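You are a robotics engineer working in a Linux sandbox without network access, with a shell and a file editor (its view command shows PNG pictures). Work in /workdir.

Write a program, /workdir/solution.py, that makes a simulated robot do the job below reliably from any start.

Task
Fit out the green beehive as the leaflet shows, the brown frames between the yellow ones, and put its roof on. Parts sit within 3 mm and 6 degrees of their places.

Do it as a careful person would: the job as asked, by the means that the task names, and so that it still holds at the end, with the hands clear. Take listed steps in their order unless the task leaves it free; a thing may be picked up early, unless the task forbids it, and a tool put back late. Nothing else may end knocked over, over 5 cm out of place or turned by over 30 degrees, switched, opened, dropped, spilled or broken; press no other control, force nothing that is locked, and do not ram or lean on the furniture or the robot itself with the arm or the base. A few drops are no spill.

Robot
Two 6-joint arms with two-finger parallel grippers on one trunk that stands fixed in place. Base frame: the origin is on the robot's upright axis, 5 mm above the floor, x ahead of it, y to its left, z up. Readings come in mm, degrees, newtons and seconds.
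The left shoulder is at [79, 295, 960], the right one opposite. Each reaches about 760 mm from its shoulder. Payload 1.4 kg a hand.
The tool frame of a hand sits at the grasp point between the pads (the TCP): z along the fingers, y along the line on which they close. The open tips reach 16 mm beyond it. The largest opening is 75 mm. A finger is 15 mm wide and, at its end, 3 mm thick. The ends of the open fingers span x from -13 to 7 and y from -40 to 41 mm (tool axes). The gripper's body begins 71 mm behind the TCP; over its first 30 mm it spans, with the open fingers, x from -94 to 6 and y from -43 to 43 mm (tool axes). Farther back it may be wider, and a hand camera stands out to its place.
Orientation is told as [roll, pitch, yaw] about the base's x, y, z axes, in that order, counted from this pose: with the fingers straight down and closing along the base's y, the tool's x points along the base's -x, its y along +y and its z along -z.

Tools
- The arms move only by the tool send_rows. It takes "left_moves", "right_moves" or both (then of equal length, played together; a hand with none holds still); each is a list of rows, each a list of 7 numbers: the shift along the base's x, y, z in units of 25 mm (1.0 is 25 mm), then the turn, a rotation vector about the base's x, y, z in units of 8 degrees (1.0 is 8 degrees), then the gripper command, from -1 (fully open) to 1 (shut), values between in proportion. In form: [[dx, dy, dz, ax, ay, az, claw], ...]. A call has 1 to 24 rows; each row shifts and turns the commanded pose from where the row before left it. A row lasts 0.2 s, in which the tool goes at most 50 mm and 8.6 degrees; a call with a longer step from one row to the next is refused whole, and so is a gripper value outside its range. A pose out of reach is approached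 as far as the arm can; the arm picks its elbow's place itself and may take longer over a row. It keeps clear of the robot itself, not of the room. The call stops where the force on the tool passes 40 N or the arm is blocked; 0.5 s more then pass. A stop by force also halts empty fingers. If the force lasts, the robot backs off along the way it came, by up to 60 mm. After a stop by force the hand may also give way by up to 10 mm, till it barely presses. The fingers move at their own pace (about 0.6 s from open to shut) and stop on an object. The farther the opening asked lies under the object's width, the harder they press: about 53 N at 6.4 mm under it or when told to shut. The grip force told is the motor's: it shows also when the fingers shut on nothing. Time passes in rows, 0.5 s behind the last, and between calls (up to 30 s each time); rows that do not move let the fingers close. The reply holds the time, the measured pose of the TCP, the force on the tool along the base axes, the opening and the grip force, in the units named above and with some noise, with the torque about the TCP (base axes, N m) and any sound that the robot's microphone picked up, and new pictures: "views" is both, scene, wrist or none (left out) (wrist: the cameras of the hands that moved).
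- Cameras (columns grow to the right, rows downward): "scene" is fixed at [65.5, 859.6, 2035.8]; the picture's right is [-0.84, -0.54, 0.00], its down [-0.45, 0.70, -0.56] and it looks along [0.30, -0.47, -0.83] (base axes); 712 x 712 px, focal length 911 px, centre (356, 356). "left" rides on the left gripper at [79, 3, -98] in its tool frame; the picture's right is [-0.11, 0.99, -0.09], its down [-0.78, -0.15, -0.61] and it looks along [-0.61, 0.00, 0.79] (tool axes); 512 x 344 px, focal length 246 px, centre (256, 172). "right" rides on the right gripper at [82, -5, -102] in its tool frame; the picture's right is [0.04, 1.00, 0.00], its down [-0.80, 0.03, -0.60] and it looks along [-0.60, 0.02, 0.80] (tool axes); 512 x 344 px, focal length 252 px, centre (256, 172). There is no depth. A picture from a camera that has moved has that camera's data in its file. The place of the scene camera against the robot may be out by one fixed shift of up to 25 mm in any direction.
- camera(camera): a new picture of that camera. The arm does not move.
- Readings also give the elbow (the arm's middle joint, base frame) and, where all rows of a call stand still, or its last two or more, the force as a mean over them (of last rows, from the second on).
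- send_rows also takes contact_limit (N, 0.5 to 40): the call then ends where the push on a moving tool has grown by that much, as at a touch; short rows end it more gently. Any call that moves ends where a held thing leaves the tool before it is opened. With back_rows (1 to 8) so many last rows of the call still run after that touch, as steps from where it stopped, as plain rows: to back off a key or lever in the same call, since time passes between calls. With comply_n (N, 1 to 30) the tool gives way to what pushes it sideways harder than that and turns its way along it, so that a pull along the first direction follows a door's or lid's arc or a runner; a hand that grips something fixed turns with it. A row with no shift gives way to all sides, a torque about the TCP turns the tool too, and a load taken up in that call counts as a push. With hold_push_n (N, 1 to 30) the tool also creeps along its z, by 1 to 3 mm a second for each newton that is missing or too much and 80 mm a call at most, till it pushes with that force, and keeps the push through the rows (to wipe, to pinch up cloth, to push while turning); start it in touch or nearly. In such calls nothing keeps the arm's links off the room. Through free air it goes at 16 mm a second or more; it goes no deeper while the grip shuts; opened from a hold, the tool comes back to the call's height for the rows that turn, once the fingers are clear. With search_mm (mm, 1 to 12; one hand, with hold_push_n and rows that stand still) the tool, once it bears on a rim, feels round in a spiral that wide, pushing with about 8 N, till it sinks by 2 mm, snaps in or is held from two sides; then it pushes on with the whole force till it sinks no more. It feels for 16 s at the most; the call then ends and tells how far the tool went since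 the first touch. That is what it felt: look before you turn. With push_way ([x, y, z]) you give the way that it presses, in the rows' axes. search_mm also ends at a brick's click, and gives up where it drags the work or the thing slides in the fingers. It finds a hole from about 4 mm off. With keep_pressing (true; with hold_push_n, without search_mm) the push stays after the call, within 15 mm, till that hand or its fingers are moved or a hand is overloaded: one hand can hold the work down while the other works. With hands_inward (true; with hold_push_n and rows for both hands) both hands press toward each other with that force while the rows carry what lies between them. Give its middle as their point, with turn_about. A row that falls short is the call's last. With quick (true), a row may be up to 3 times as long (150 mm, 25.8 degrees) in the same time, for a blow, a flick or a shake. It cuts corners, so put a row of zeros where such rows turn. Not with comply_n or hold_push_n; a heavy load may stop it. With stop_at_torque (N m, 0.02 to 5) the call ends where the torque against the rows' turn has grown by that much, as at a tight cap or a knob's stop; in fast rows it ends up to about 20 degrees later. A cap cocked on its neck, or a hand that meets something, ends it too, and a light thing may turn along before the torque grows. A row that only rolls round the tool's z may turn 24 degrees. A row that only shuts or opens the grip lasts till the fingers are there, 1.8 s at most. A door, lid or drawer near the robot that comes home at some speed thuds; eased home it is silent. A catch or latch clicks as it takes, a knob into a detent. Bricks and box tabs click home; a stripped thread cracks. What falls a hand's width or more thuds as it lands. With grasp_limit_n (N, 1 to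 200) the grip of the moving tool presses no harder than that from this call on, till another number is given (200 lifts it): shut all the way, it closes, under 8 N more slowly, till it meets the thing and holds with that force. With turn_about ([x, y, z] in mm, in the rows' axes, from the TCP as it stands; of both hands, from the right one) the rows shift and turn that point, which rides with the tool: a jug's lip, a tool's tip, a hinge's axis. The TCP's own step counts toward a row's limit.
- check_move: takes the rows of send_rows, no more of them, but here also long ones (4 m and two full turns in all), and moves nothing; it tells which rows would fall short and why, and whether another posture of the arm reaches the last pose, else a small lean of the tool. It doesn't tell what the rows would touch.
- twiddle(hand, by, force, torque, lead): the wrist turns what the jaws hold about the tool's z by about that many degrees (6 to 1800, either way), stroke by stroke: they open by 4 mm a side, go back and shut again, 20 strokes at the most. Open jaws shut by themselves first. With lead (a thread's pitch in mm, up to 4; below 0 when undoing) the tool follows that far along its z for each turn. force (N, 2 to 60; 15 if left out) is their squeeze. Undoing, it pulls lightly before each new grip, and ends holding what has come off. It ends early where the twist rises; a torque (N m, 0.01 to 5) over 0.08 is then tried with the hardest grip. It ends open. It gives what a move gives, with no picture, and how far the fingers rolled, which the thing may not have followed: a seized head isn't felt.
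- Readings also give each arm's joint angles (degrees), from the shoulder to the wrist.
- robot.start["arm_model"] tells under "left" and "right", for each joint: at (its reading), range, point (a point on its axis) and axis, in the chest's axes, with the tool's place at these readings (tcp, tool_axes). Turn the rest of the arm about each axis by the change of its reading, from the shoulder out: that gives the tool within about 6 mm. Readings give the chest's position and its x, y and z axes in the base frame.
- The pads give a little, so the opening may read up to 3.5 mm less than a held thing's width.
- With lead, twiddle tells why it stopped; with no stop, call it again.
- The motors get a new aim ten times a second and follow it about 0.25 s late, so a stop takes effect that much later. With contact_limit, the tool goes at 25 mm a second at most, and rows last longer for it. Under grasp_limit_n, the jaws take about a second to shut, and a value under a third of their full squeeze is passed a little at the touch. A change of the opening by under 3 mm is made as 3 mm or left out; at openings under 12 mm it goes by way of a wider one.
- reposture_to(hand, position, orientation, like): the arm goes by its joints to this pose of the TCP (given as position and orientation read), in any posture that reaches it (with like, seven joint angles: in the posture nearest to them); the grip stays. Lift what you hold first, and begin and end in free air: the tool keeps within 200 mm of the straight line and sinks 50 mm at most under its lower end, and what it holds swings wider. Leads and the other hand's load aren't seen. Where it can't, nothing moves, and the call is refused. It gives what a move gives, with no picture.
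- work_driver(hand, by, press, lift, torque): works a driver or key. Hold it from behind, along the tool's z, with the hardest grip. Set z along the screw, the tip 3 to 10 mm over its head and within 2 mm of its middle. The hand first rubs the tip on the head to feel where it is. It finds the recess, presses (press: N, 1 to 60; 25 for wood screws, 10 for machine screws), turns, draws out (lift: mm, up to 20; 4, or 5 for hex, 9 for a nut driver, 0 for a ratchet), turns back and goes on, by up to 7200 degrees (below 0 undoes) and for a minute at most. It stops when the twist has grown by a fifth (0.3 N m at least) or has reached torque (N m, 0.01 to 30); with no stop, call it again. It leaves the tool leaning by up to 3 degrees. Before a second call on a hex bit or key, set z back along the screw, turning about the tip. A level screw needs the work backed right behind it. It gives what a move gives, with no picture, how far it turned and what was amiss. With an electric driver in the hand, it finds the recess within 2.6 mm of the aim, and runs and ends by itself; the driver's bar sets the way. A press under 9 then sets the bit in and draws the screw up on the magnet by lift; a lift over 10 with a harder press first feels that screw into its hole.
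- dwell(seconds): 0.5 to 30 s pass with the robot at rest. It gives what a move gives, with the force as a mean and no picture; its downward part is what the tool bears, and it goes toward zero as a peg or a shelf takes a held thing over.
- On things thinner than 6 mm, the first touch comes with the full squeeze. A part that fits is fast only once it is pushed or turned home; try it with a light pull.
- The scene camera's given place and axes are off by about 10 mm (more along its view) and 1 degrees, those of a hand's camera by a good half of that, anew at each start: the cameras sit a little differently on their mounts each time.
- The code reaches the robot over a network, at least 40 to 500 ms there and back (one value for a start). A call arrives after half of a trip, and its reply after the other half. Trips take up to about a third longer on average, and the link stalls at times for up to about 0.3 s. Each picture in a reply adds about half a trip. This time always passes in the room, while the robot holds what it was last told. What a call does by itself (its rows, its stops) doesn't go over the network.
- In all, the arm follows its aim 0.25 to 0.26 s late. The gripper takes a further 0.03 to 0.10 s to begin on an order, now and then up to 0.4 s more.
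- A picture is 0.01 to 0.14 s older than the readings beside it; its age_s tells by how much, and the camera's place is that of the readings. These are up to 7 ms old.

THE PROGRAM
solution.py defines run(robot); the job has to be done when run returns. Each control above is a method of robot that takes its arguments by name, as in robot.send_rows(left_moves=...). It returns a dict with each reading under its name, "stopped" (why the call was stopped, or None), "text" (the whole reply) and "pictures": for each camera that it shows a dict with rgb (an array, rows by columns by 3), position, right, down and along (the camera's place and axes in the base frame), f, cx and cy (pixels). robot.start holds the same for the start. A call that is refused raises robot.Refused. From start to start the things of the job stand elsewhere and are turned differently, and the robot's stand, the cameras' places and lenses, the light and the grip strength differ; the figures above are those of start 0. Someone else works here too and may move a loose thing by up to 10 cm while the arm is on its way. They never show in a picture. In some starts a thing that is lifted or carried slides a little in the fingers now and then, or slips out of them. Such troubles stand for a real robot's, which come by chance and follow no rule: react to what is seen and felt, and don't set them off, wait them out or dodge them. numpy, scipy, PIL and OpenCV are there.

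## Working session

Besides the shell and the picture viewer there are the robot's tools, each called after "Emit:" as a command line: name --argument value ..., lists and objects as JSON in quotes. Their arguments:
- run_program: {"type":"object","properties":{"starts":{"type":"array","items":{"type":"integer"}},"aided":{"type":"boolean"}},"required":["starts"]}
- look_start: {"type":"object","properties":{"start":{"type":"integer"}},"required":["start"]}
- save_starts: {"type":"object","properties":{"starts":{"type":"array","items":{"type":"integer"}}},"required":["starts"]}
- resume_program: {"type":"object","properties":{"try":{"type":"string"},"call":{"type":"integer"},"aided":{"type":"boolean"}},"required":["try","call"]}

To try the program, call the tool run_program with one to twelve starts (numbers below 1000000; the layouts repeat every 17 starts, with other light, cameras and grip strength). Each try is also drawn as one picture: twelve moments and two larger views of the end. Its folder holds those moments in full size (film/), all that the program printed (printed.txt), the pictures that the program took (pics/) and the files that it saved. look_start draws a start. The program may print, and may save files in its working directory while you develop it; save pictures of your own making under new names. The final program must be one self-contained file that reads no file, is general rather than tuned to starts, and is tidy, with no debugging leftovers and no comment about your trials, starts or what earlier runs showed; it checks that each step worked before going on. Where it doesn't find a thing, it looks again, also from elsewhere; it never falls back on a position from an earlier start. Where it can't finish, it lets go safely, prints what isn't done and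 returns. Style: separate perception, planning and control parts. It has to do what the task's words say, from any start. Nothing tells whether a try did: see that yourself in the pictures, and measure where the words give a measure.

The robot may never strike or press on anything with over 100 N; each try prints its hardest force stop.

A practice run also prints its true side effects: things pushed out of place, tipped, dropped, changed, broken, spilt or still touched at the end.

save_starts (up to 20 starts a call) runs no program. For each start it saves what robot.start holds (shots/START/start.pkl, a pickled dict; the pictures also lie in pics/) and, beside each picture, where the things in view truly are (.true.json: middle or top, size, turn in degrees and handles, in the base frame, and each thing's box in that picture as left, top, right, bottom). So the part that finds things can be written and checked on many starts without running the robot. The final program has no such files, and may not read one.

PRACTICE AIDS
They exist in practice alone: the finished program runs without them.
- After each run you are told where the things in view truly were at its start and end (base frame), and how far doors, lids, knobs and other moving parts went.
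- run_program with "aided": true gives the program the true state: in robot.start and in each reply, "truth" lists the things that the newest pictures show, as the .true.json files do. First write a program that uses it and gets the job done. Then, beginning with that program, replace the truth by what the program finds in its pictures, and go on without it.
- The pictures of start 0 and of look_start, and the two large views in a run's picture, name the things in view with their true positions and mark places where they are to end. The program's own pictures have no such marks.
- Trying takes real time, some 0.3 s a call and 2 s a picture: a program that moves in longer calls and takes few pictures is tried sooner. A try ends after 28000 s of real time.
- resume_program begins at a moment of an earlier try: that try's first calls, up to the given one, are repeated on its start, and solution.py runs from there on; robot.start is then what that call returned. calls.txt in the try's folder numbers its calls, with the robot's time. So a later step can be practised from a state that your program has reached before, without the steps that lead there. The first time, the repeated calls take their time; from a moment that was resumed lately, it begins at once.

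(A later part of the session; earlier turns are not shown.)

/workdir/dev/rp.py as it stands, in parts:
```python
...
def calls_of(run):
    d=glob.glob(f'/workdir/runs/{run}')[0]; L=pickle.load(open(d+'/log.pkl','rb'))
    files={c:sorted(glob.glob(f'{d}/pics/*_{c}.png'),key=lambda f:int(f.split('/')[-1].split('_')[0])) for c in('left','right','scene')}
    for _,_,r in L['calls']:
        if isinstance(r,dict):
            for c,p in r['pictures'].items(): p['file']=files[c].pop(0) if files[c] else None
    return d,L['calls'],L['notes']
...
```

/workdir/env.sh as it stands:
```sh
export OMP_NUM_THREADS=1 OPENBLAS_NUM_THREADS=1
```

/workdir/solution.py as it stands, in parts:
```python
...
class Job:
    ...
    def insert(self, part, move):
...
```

```bash
cd /workdir && ls runs/011_start9 && head -c 7000 runs/011_start9/printed.txt; echo ......; head -c 5000 runs/011_start8/printed.txt
```

```text
calls.txt
film
film.png
log.pkl
pics
printed.txt
solution.py
43 survey []
43 MOVE ('landing board', 'l32 w31 [0.0 -22.1 18.4]', 0.6, 'seat') cpu 35
54    before grasp [0.1 -0.0 0.1 0.0 -0.4 -0.0] gap 52.5 hive:0.78/134
57    lifted [0.5 -0.1 0.1 0.3 -1.3 -0.5] gap 30.8 hive:0.76/176 landi:0.80/69
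60     lined up [1.8 -49.5 1.8 0.1 -0.1 0.3] max 49.7 hive:0.77/303 landi:0.81/74
62     aim 38 then 2 [0.9 -36.5 0.5 0.4 0.0 0.3] max 36.7 hive:0.77/319 landi:0.79/64
64     lined up [0.6 -36.6 0.2 -0.0 -0.2 -0.0] max 36.6 hive:0.77/319 landi:0.79/64
66     aim 28 then 2 [-1.4 -34.4 -2.8 -1.0 0.5 -0.0] max 34.7 hive:0.78/357 landi:0.81/76
69     aim 28 then 3.5 [0.5 -29.0 2.2 1.1 -0.1 0.0] max 29.2 hive:0.68/344 landi:0.80/75
71     lined up [-0.2 -31.0 -0.1 0.7 -0.1 -0.1] max 31.2 hive:0.68/344 landi:0.80/75
73     aim 0 then 2 [-0.4 -0.0 0.7 0.6 0.2 0.3] max 0.4 hive:0.59/453 landi:0.75/57
77   SEATED landing board [-0.4 -0.4 0.5 0.7 0.4 0.8] hive:0.66/431
77 MOVE ('entrance slide', 'r44 w14 [0.0 -14.7 54.5]', 3.1, 'seat') cpu 38
91    before grasp [-0.5 -1.3 0.7 -0.1 -1.0 -0.0] gap 35.8 
94    lifted [-1.3 0.1 0.1 0.2 0.2 0.1] gap 13.9 holde:0.30/162 entra:0.77/74 vent :0.31/61
97     lined up [-1.1 1.4 52.2 -1.2 0.9 0.8] max 52.8 hive:0.53/342 entra:0.86/78
99     aim 44 then 2 [1.5 2.6 45.5 -0.2 0.4 0.2] max 45.7 hive:0.41/379 entra:0.86/78
102     lined up [-0.1 -0.1 45.0 -0.0 -0.2 0.7] max 45.1 hive:0.41/379 entra:0.86/78
104     aim 34 then 2 [3.1 -2.0 34.6 -0.7 -0.7 0.5] max 35.0 hive:0.40/545 entra:0.84/76
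110     lined up [1.2 -0.9 35.5 -0.2 -0.0 -0.1] max 35.5 hive:0.40/545 entra:0.84/76
112     aim 0 then 2 [-3.5 9.1 31.8 3.9 0.6 -1.0] max 32.9 hive:0.13/414 entra:0.25/8
115     aim 0 then 3.5 [9.7 -13.5 14.4 -3.0 -2.5 0.6] max 16.1 hive:0.16/605 landi:0.14/36 entra:0.82/70
118     aim 0 then 5 [4.4 -11.5 -0.9 -3.0 -1.8 0.4] max 0.5 hive:0.16/510 landi:0.13/55 entra:0.62/68
Setback: the entrance slide is not where it was.
122 MOVE ('entrance slide', 'l40 w14 [0.0 -14.7 54.6]', 1.9, 'seat') cpu 42
Setback: the entrance slide is not where it was.
128 MOVE ('entrance slide', 'l40 w14 [0.0 -14.7 54.5]', 1.9, 'seat') cpu 43
Setback: the entrance slide is not where it was.
131 MOVE ('entrance slide', 'l40 w14 [0.0 -14.7 54.5]', 1.9, 'seat') cpu 43
Setback: the entrance slide is not where it was.
134 MOVE ('entrance slide', 'l40 w14 [0.0 -14.7 54.5]', 1.9, 'seat') cpu 44
Setback: the entrance slide is not where it was.
137 MOVE ('vent slide', 'r40 w14 [0.0 -14.7 54.5]', 2.4, 'seat') cpu 44
Setback: the vent slide is not where it was.
143 MOVE ('vent slide', 'r40 w14 [0.0 -14.7 54.5]', 2.4, 'seat') cpu 45
Setback: the vent slide is not where it was.
146 MOVE ('vent slide', 'r40 w14 [0.0 -14.7 54.5]', 2.4, 'seat') cpu 46
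Setback: the vent slide is not where it was.
149 MOVE ('vent slide', 'r40 w14 [0.0 -14.7 54.5]', 2.4, 'seat') cpu 46
Setback: the vent slide is not where it was.
152 MOVE ('vent slide', 'r40 w14 [0.0 -14.7 54.5]', 2.4, 'seat') cpu 46
Setback: the vent slide is not where it was.
155 MOVE ('feeder', 'l24 w2 [23.3 0.0 75.5]', 6.4, 'table') cpu 47
171    before grasp [0.4 -0.8 1.7 -0.4 0.1 0.5] gap 23.8 hive:0.11/130
174    lifted [-0.2 -1.0 1.7 -0.3 0.5 0.5] gap 2.5 hive:0.16/149 feede:0.68/295
182 MOVE ('feeder', 'r28 w2 [23.3 0.0 75.5]', 0.6, 'seat') cpu 49
Setback: the feeder is not where it was.
187 MOVE ('feeder', 'r28 w2 [23.3 0.0 75.4]', 0.6, 'seat') cpu 50
Setback: the feeder is not where it was.
190 MOVE ('feeder', 'r28 w2 [23.3 0.0 75.4]', 0.6, 'seat') cpu 50
Setback: the feeder is not where it was.
193 MOVE ('feeder', 'r28 w2 [23.3 0.0 75.4]', 0.6, 'seat') cpu 50
Setback: the feeder is not where it was.
196 MOVE ('feeder', 'r28 w2 [23.3 0.0 75.4]', 0.6, 'seat') cpu 51
Setback: the feeder is not where it was.
199 MOVE ('float', 'l4 w12 [0.0 0.0 70.2]', 0.0, 'seat') cpu 52
210    before grasp [-0.6 0.3 -0.3 -0.1 0.0 -0.0] gap 34.6 hive:0.16/128 holde:0.49/148 entra:0.09/34 vent :0.42/75 feede:0.02/83
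213    lifted [-1.5 -0.0 -0.9 -0.2 0.0 0.0] gap 11.3 hive:0.24/162 holde:0.55/135 landi:0.25/26 entra:0.11/36 feede:0.05/70 float:0.81/78
216     lined up [-3.1 -2.3 110.0 1.5 0.7 0.1] max 111.5 hive:0.24/326 landi:0.12/25 entra:0.11/49 feede:0.06/77 float:0.67/56 feed :0.18/36
218     aim 98 then 2 [-0.4 -3.1 98.1 0.3 0.3 -0.0] max 98.5 hive:0.20/261 landi:0.09/29 entra:0.07/39 feede:0.07/109 float:0.48/47 feed :0.12/39
220     lined up [-0.1 0.1 97.9 0.5 -0.1 0.1] max 98.3 hive:0.20/261 landi:0.09/29 entra:0.07/39 feede:0.07/109 float:0.48/47 feed :0.12/39
Setback: the float is not where it was.
222 MOVE ('float', 'l2 w12 [-0.4 1.2 68.7]', 0.0, 'seat') cpu 54
224     lined up [0.0 -0.5 107.9 -0.5 -0.0 0.6] max 108.3 hive:0.39/287 landi:0.22/23 entra:0.08/41 feede:0.10/49 float:0.60/62 feed :0.10/36
226     aim 98 then 2 [-0.7 -0.3 97.8 -0.1 -0.0 0.2] max 97.9 hive:0.34/261 landi:0.15/27 entra:0.08/41 feede:0.07/92 float:0.42/47 feed :0.11/38
227     lined up [0.2 0.0 97.3 -0.1 -0.1 0.2] max 97.4 hive:0.34/261 landi:0.15/27 entra:0.08/41 feede:0.07/92 float:0.42/47 feed :0.11/38
229     aim 88 then 2 [-1.3 -0.5 86.2 -0.1 0.2 0.3] max 86.3 hive:0.35/220 landi:0.24/35 entra:0.07/44 feede:0.06/135 float:0.45/73 feed :0.10/40
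233     lined up [-0.2 -0.3 87.2 -0.2 -0.2 0.2] max 87.4 hive:0.35/220 landi:0.24/35 entra:0.07/44 feede:0.06/135 float:0.45/73 feed :0.10/40
235     aim 79 then 2 [-1.0 -1.5 77.1 -0.2 0.1 0.1] max 77.3 hive:0.34/205 landi:0.12/35 entra:0.06/45 feede:0.04/120 float:0.48/53 feed :0.09/43
237     lined up [0.0 0.2 76.8 0.2 -0.0 0.2] max 77.0 hive:0.34/205 landi:0.12/35 entra:0.06/45 feede:0.04/120 float:0.48/53 feed :0.09/43
Setback: the float is not where it was.
239 MOVE ('float', 'l3 w12 [-0.3 0.7 69.3]', 0.0, 'seat') cpu 55
243     lined up [3.2 -0.8 109.1 -0.5 0.0 -0.7] max 109.5 hive:0.37/290 landi:0.11/26 entra:0.06/35 feede:0.04/75 float:0.57/58 feed :0.07/36
245     aim 98 then 2 [0.1 -1.2 97.7 0.1 0.1 -0.6] max 97.8 hive:0.36/266 landi:0.06/27 entra:0.05/36 feede:0.01/85 float:0.50/44 feed :0.07/39
251     lined up [-0.5 -0.9 97.4 0.3 -0.1 -0.1] max 97.7 hive:0.36/266 landi:0.06/27 entra:0.05/36 feede:0.01/85 float:0.50/44 feed :0.07/39
253     aim 88 then 2 [-0.0 -1.9 88.2 -0.2 0.4 -0.3] max 88.4 hive:0.41/237 landi:0.17/35 entra:0.07/41 feede:0.01/106 float:0.45/44 feed :0.09/40
254     lined up [0.4 0.3 88.4 0.1 0.1 -0.1] max 88.5 hive:0.41/237 landi:0.17/35 entra:0.07/41 feede:0.01/106 float:0.45/44 feed :0.09/40
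Setback: the float is not where it was.
256 MOVE ('float', 'l3 w12 [-0.5 0.5 69.8]', 0.0, 'seat') cpu 56
258     lined up [0.6 0.9 106.7 0.1 -0.1 0.5] max 106.9 hive:0.40/305 landi:0.15/25 entra:0.05/37 feede:0.04/78 float:0.60/58 feed :0.09/38
260     aim 98 then 2 [-0.8 -0.1 98.0 0.0 0.2 -0.4] max 98.1 hive:0.39/268 landi:0.08/28 entra:0.08/38 feede:0.08/102 float:0.53/42 feed :0.11/39
261     lined up [-0.4 0.1 98.2 0.0 0.1 0.1] max 98.3 hive:0.39/268 landi:0.08/28 entra:0.08/38 feede:0.08/102 float:0.53/42 feed :0.11/39
Setback: the float is not where it was.
263 MOVE ......
43 survey []
43 MOVE ('landing board', 'l32 w31 [0.0 -22.4 18.7]', 0.6, 'seat') cpu 63
53    before grasp [-0.3 -0.4 0.0 -0.2 0.1 0.1] gap 53.6 hive:0.13/234
56    lifted [-0.2 -0.1 0.3 0.1 -0.2 0.1] gap 31.5 hive:0.15/269 landi:0.65/72
58     lined up [-0.9 -51.4 -0.5 -0.6 -0.2 0.0] max 51.6 hive:0.11/366 landi:0.79/73
60     aim 39 then 2 [-1.0 -40.7 -1.7 -0.5 0.1 -0.0] max 40.8 hive:0.14/404 landi:0.79/65
61     lined up [0.1 -38.0 -0.1 0.2 -0.2 -0.0] max 38.1 hive:0.14/404 landi:0.79/65
63     aim 29 then 2 [2.0 -23.3 3.8 1.4 -0.5 0.1] max 23.6 hive:0.13/445 holde:0.49/42 landi:0.72/70
69     lined up [0.8 -22.8 0.9 1.5 -0.0 0.0] max 23.1 hive:0.13/445 holde:0.49/42 landi:0.72/70
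71     aim 0 then 2 [1.6 9.8 8.5 2.5 -0.4 0.5] max -9.0 hive:0.12/420 landi:0.74/70
Setback: the landing board is not where it was.
75 MOVE ('landing board', 'l36 w31 [0.0 -22.5 18.7]', 0.9, 'seat') cpu 65
Setback: the landing board is not where it was.
78 MOVE ('landing board', 'l36 w31 [0.0 -22.5 18.7]', 0.9, 'seat') cpu 66
Setback: the landing board is not where it was.
81 MOVE ('landing board', 'l36 w31 [0.0 -22.5 18.7]', 0.9, 'seat') cpu 66
Setback: the landing board is not where it was.
84 MOVE ('landing board', 'l36 w31 [0.0 -22.5 18.7]', 0.9, 'seat') cpu 67
Setback: the landing board is not where it was.
87 MOVE ('entrance slide', 'l40 w14 [0.0 -15.0 55.6]', 1.9, 'seat') cpu 67
95    before grasp [-1.2 -0.0 -0.4 0.1 -0.0 0.1] gap 36.3 hive:0.14/284 landi:0.28/28 float:0.54/23
98    lifted [-0.5 -0.3 -0.3 -0.4 -1.4 0.2] gap 14.0 hive:0.20/296 landi:0.22/44 entra:0.79/60
100     lined up [0.7 -3.0 58.8 -3.8 -0.2 0.2] max 59.8 hive:0.08/535 landi:0.28/36 entra:0.81/63
102     aim 45 then 2 [-1.3 0.7 44.9 0.9 -0.1 0.1] max 45.1 hive:0.14/538 landi:0.19/46 entra:0.81/63
103     lined up [0.2 0.2 44.1 0.7 -0.4 -0.3] max 44.4 hive:0.14/538 landi:0.19/46 entra:0.81/63
105     aim 35 then 2 [-0.2 -4.0 29.0 -1.0 0.1 0.0] max 29.2 hive:0.08/518 landi:0.20/88 entra:0.66/60
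109     lined up [0.1 -0.2 29.0 -0.2 -0.0 0.3] max 29.1 hive:0.08/518 landi:0.20/88 entra:0.66/60
111     aim 0 then 2 [-2.5 -7.5 -7.7 -1.6 0.7 0.0] max -7.1 hive:0.08/407 landi:0.11/90 entra:0.78/39
Setback: the entrance slide is not where it was.
115 MOVE ('entrance slide', 'l44 w14 [0.0 -15.0 55.6]', 2.0, 'seat') cpu 70
Setback: the entrance slide is not where it was.
118 MOVE ('entrance slide', 'l44 w14 [0.0 -15.0 55.5]', 2.0, 'seat') cpu 70
Setback: the entrance slide is not where it was.
121 MOVE ('entrance slide', 'l44 w14 [0.0 -15.0 55.5]', 2.0, 'seat') cpu 71
Setback: the entrance slide is not where it was.
124 MOVE ('entrance slide', 'l44 w14 [0.0 -15.0 55.5]', 2.0, 'seat') cpu 72
Setback: the entrance slide is not where it was.
127 MOVE ('vent slide', 'l40 w14 [0.0 -15.0 55.5]', 1.9, 'seat') cpu 72
136    before grasp [-0.8 0.2 -0.5 0.0 0.2 -0.0] gap 36.1 hive:0.15/208 landi:0.14/38 entra:0.02/32
139    lifted [-0.6 -0.0 -1.0 -0.1 0.2 -0.4] gap 14.3 hive:0.28/282 landi:0.18/41 vent :0.69/62
141     lined up [-1.6 0.2 55.8 -2.7 0.0 0.2] max 56.4 hive:0.14/414 rack:0.50/139 entra:0.12/63 vent :0.79/60 crown:0.35/26
143     aim 45 then 2 [0.9 -1.6 41.6 2.1 0.2 -0.3] max 42.1 hive:0.13/421 landi:0.05/41 entra:0.09/65 vent :0.76/64
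149     lined up [0.3 -0.1 42.7 1.2 -0.8 0.2] max 43.3 hive:0.13/421 landi:0.05/41 entra:0.09/65 vent :0.76/64
151     aim 35 then 2 [-1.3 -3.4 28.6 -0.3 0.5 -0.1] max 28.8 hive:0.08/415 landi:0.09/79 entra:0.06/63 vent :0.71/51
156     lined up [-0.3 -0.2 29.6 0.5 0.1 0.4] max 29.7 hive:0.08/415 landi:0.09/79 entra:0.06/63 vent :0.71/51
Setback: the vent slide is not where it was.
158 MOVE ('vent slide', 'l40 w15 [-0.0 -13.3 55.0]', 2.4, 'seat') cpu 74
160     lined up [-0.7 -1.2 55.3 -2.6 0.1 0.2] max 55.9 hive:0.12/450 landi:0.05/28 entra:0.13/62 vent :0.78/63
162     aim 45 then 2 [-2.9 1.5 42.2 1.8 0.2 0.1] max 42.7 hive:0.14/472 landi:0.04/38 entra:0.10/66 vent :0.77/64
168     lined up [0.4 0.1 40.8 1.4 -0.9 0.1] max 41.4 hive:0.14/472 landi:0.04/38 entra:0.10/66 vent :0.77/64
170     aim 35 then 2 [-1.8 -3.6 29.1 -0.3 0.6 -0.2] max 29.4 hive:0.09/411 landi:0.08/79 entra:0.07/63 vent :0.66/56
172     lined up [0.1 -0.0 30.3 0.4 0.4 -0.4] max 30.6 hive:0.09/411 landi:0.08/79 entra:0.07/63 vent :0.66/56
174     aim 0 then 2 [-3.2 -7.1 -7.6 -1.7 0.8 -0.2] max -6.9 hive:0.10/272 landi:0.10/103 entra:0.08/52 vent :0.43/61
Setback: the vent slide is not where it was.
178 MOVE ('vent slide', 'l44 w14 [0.0 -14.9 55.5]', 2.0, 'seat') cpu 76
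Setback: the vent slide is not where it was.
181 MOVE ('vent slide', 'l44 w14 [0.0 -14.9 55.5]', 2.0, 'seat') cpu 77
Setback: the vent slide is not where it was.
184 MOVE ('vent slide', 'l44 w14 [0.0 -14.9 55.5]', 2.0, 'seat') cpu 77
Setback: the vent slide is not where it was.
187 MOVE ('feeder', 'l28 w2 [-23.7 0.0 76.9]', 7.1, 'table') cpu 78
195    before grasp [0.4 0.1 0.5 -0.0 0.2 0.9] gap 24.2 hive:0.07/138
198    lifted [1.2 0.7 0.1 0.4 -0.4 -0.7] gap 2.5 hive:0.11/158 feede:0.69/293
206 
```

View /workdir/runs/011_start9/film.png

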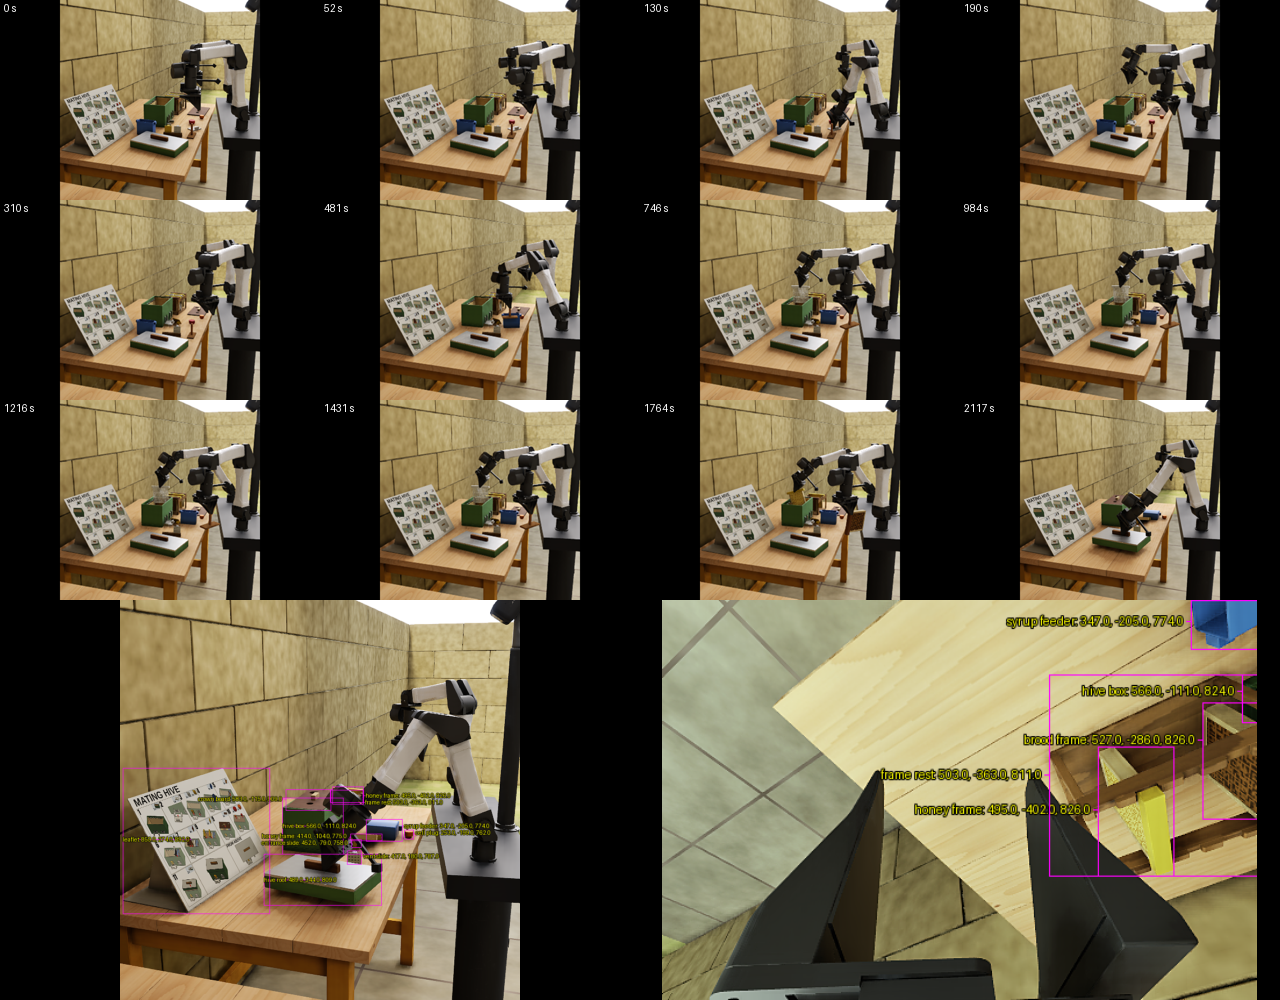

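```bash
cd /workdir && . ./env.sh && for s in 9 8; do ls -l --time-style=full-iso runs/011_start$s/solution.py runs/011_start$s/log.pkl runs/011_start$s/film.png runs/011_start$s/pics/000_left.png | awk '{print $7,$9}'; ls runs/011_start$s/pics/*.png | wc -l; done; cat > tmp/tl.py <<'EOF'
import sys; sys.path.insert(0,'/workdir/dev')
from rp import *
d,calls,notes=calls_of(sys.argv[1]); last={}
for i,(n,kw,r) in enumerate(calls[:int(sys.argv[2])]):
    if not isinstance(r,dict): continue
    for t in r.get('truth') or []:
        if any(k in t['name'] for k in sys.argv[3:]):
            v=(t['centre'],t['yaw'],t['tilt'])
            if last.get(t['name'])!=v: print(i,t['name'],*v); last[t['name']]=v
EOF
python tmp/tl.py 011_start9 190 box holder vent feeder; python tmp/tl.py 011_start8 190 box holder; sed -n 40,60p runs/011_start8/calls.txt | cut -c1-150
```

```text
00:00:00.000000000 runs/011_start9/film.png
18:41:43.952547613 runs/011_start9/log.pkl
00:00:00.000000000 runs/011_start9/pics/000_left.png
17:58:09.664891166 runs/011_start9/solution.py
262
00:00:00.000000000 runs/011_start8/film.png
18:30:26.452519037 runs/011_start8/log.pkl
00:00:00.000000000 runs/011_start8/pics/000_left.png
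17:58:09.662504144 runs/011_start8/solution.py
193
0 hive box [550.0, -103.0, 824.0] -98.0 0
0 syrup feeder [609.0, 170.0, 793.0] -102.0 0
0 vent slide [414.0, 179.0, 787.0] -1.0 0
3 slide holder [442.0, 185.0, 763.0] -1.0 0
67 hive box [551.0, -104.0, 824.0] -98.0 0
72 hive box [552.0, -104.0, 824.0] -98.0 0
93 vent slide [412.0, 178.0, 791.0] -1.0 10
93 slide holder [444.0, 183.0, 773.0] -1.0 10
95 vent slide [417.0, 180.0, 787.0] 0.0 0
95 slide holder [450.0, 186.0, 763.0] 0.0 0
111 hive box [564.0, -100.0, 824.0] -99.0 0
172 syrup feeder [609.0, 169.0, 793.0] -101.0 0
173 syrup feeder [607.0, 170.0, 830.0] -101.0 1
175 syrup feeder [437.0, -96.0, 1009.0] -84.0 26
176 syrup feeder [348.0, 40.0, 818.0] -80.0 1
178 syrup feeder [346.0, 44.0, 793.0] -79.0 0
186 syrup feeder [339.0, -12.0, 793.0] -80.0 0
0 hive box [554.0, -62.0, 822.0] -106.0 0
3 slide holder [370.0, 149.0, 759.0] -94.0 0
46 hive box [641.0, -90.0, 822.0] -106.0 0
97 slide holder [371.0, 149.0, 759.0] -94.0 0
138 slide holder [370.0, 149.0, 759.0] -94.0 0
40 77.9 s camera
41 81.5 s send_rows
42 84.8 s send_rows
43 85.1 s camera
44 117.0 s send_rows
45 121.1 s send_rows
46 125.1 s send_rows
47 125.3 s camera
48 127.7 s send_rows
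49 128.9 s send_rows
50 129.2 s camera
51 131.5 s send_rows
52 132.7 s send_rows
53 132.9 s camera
54 135.0 s send_rows
55 137.4 s send_rows
56 137.7 s camera
57 141.3 s send_rows
58 141.6 s camera
59 143.7 s send_rows
60 143.9 s camera
```

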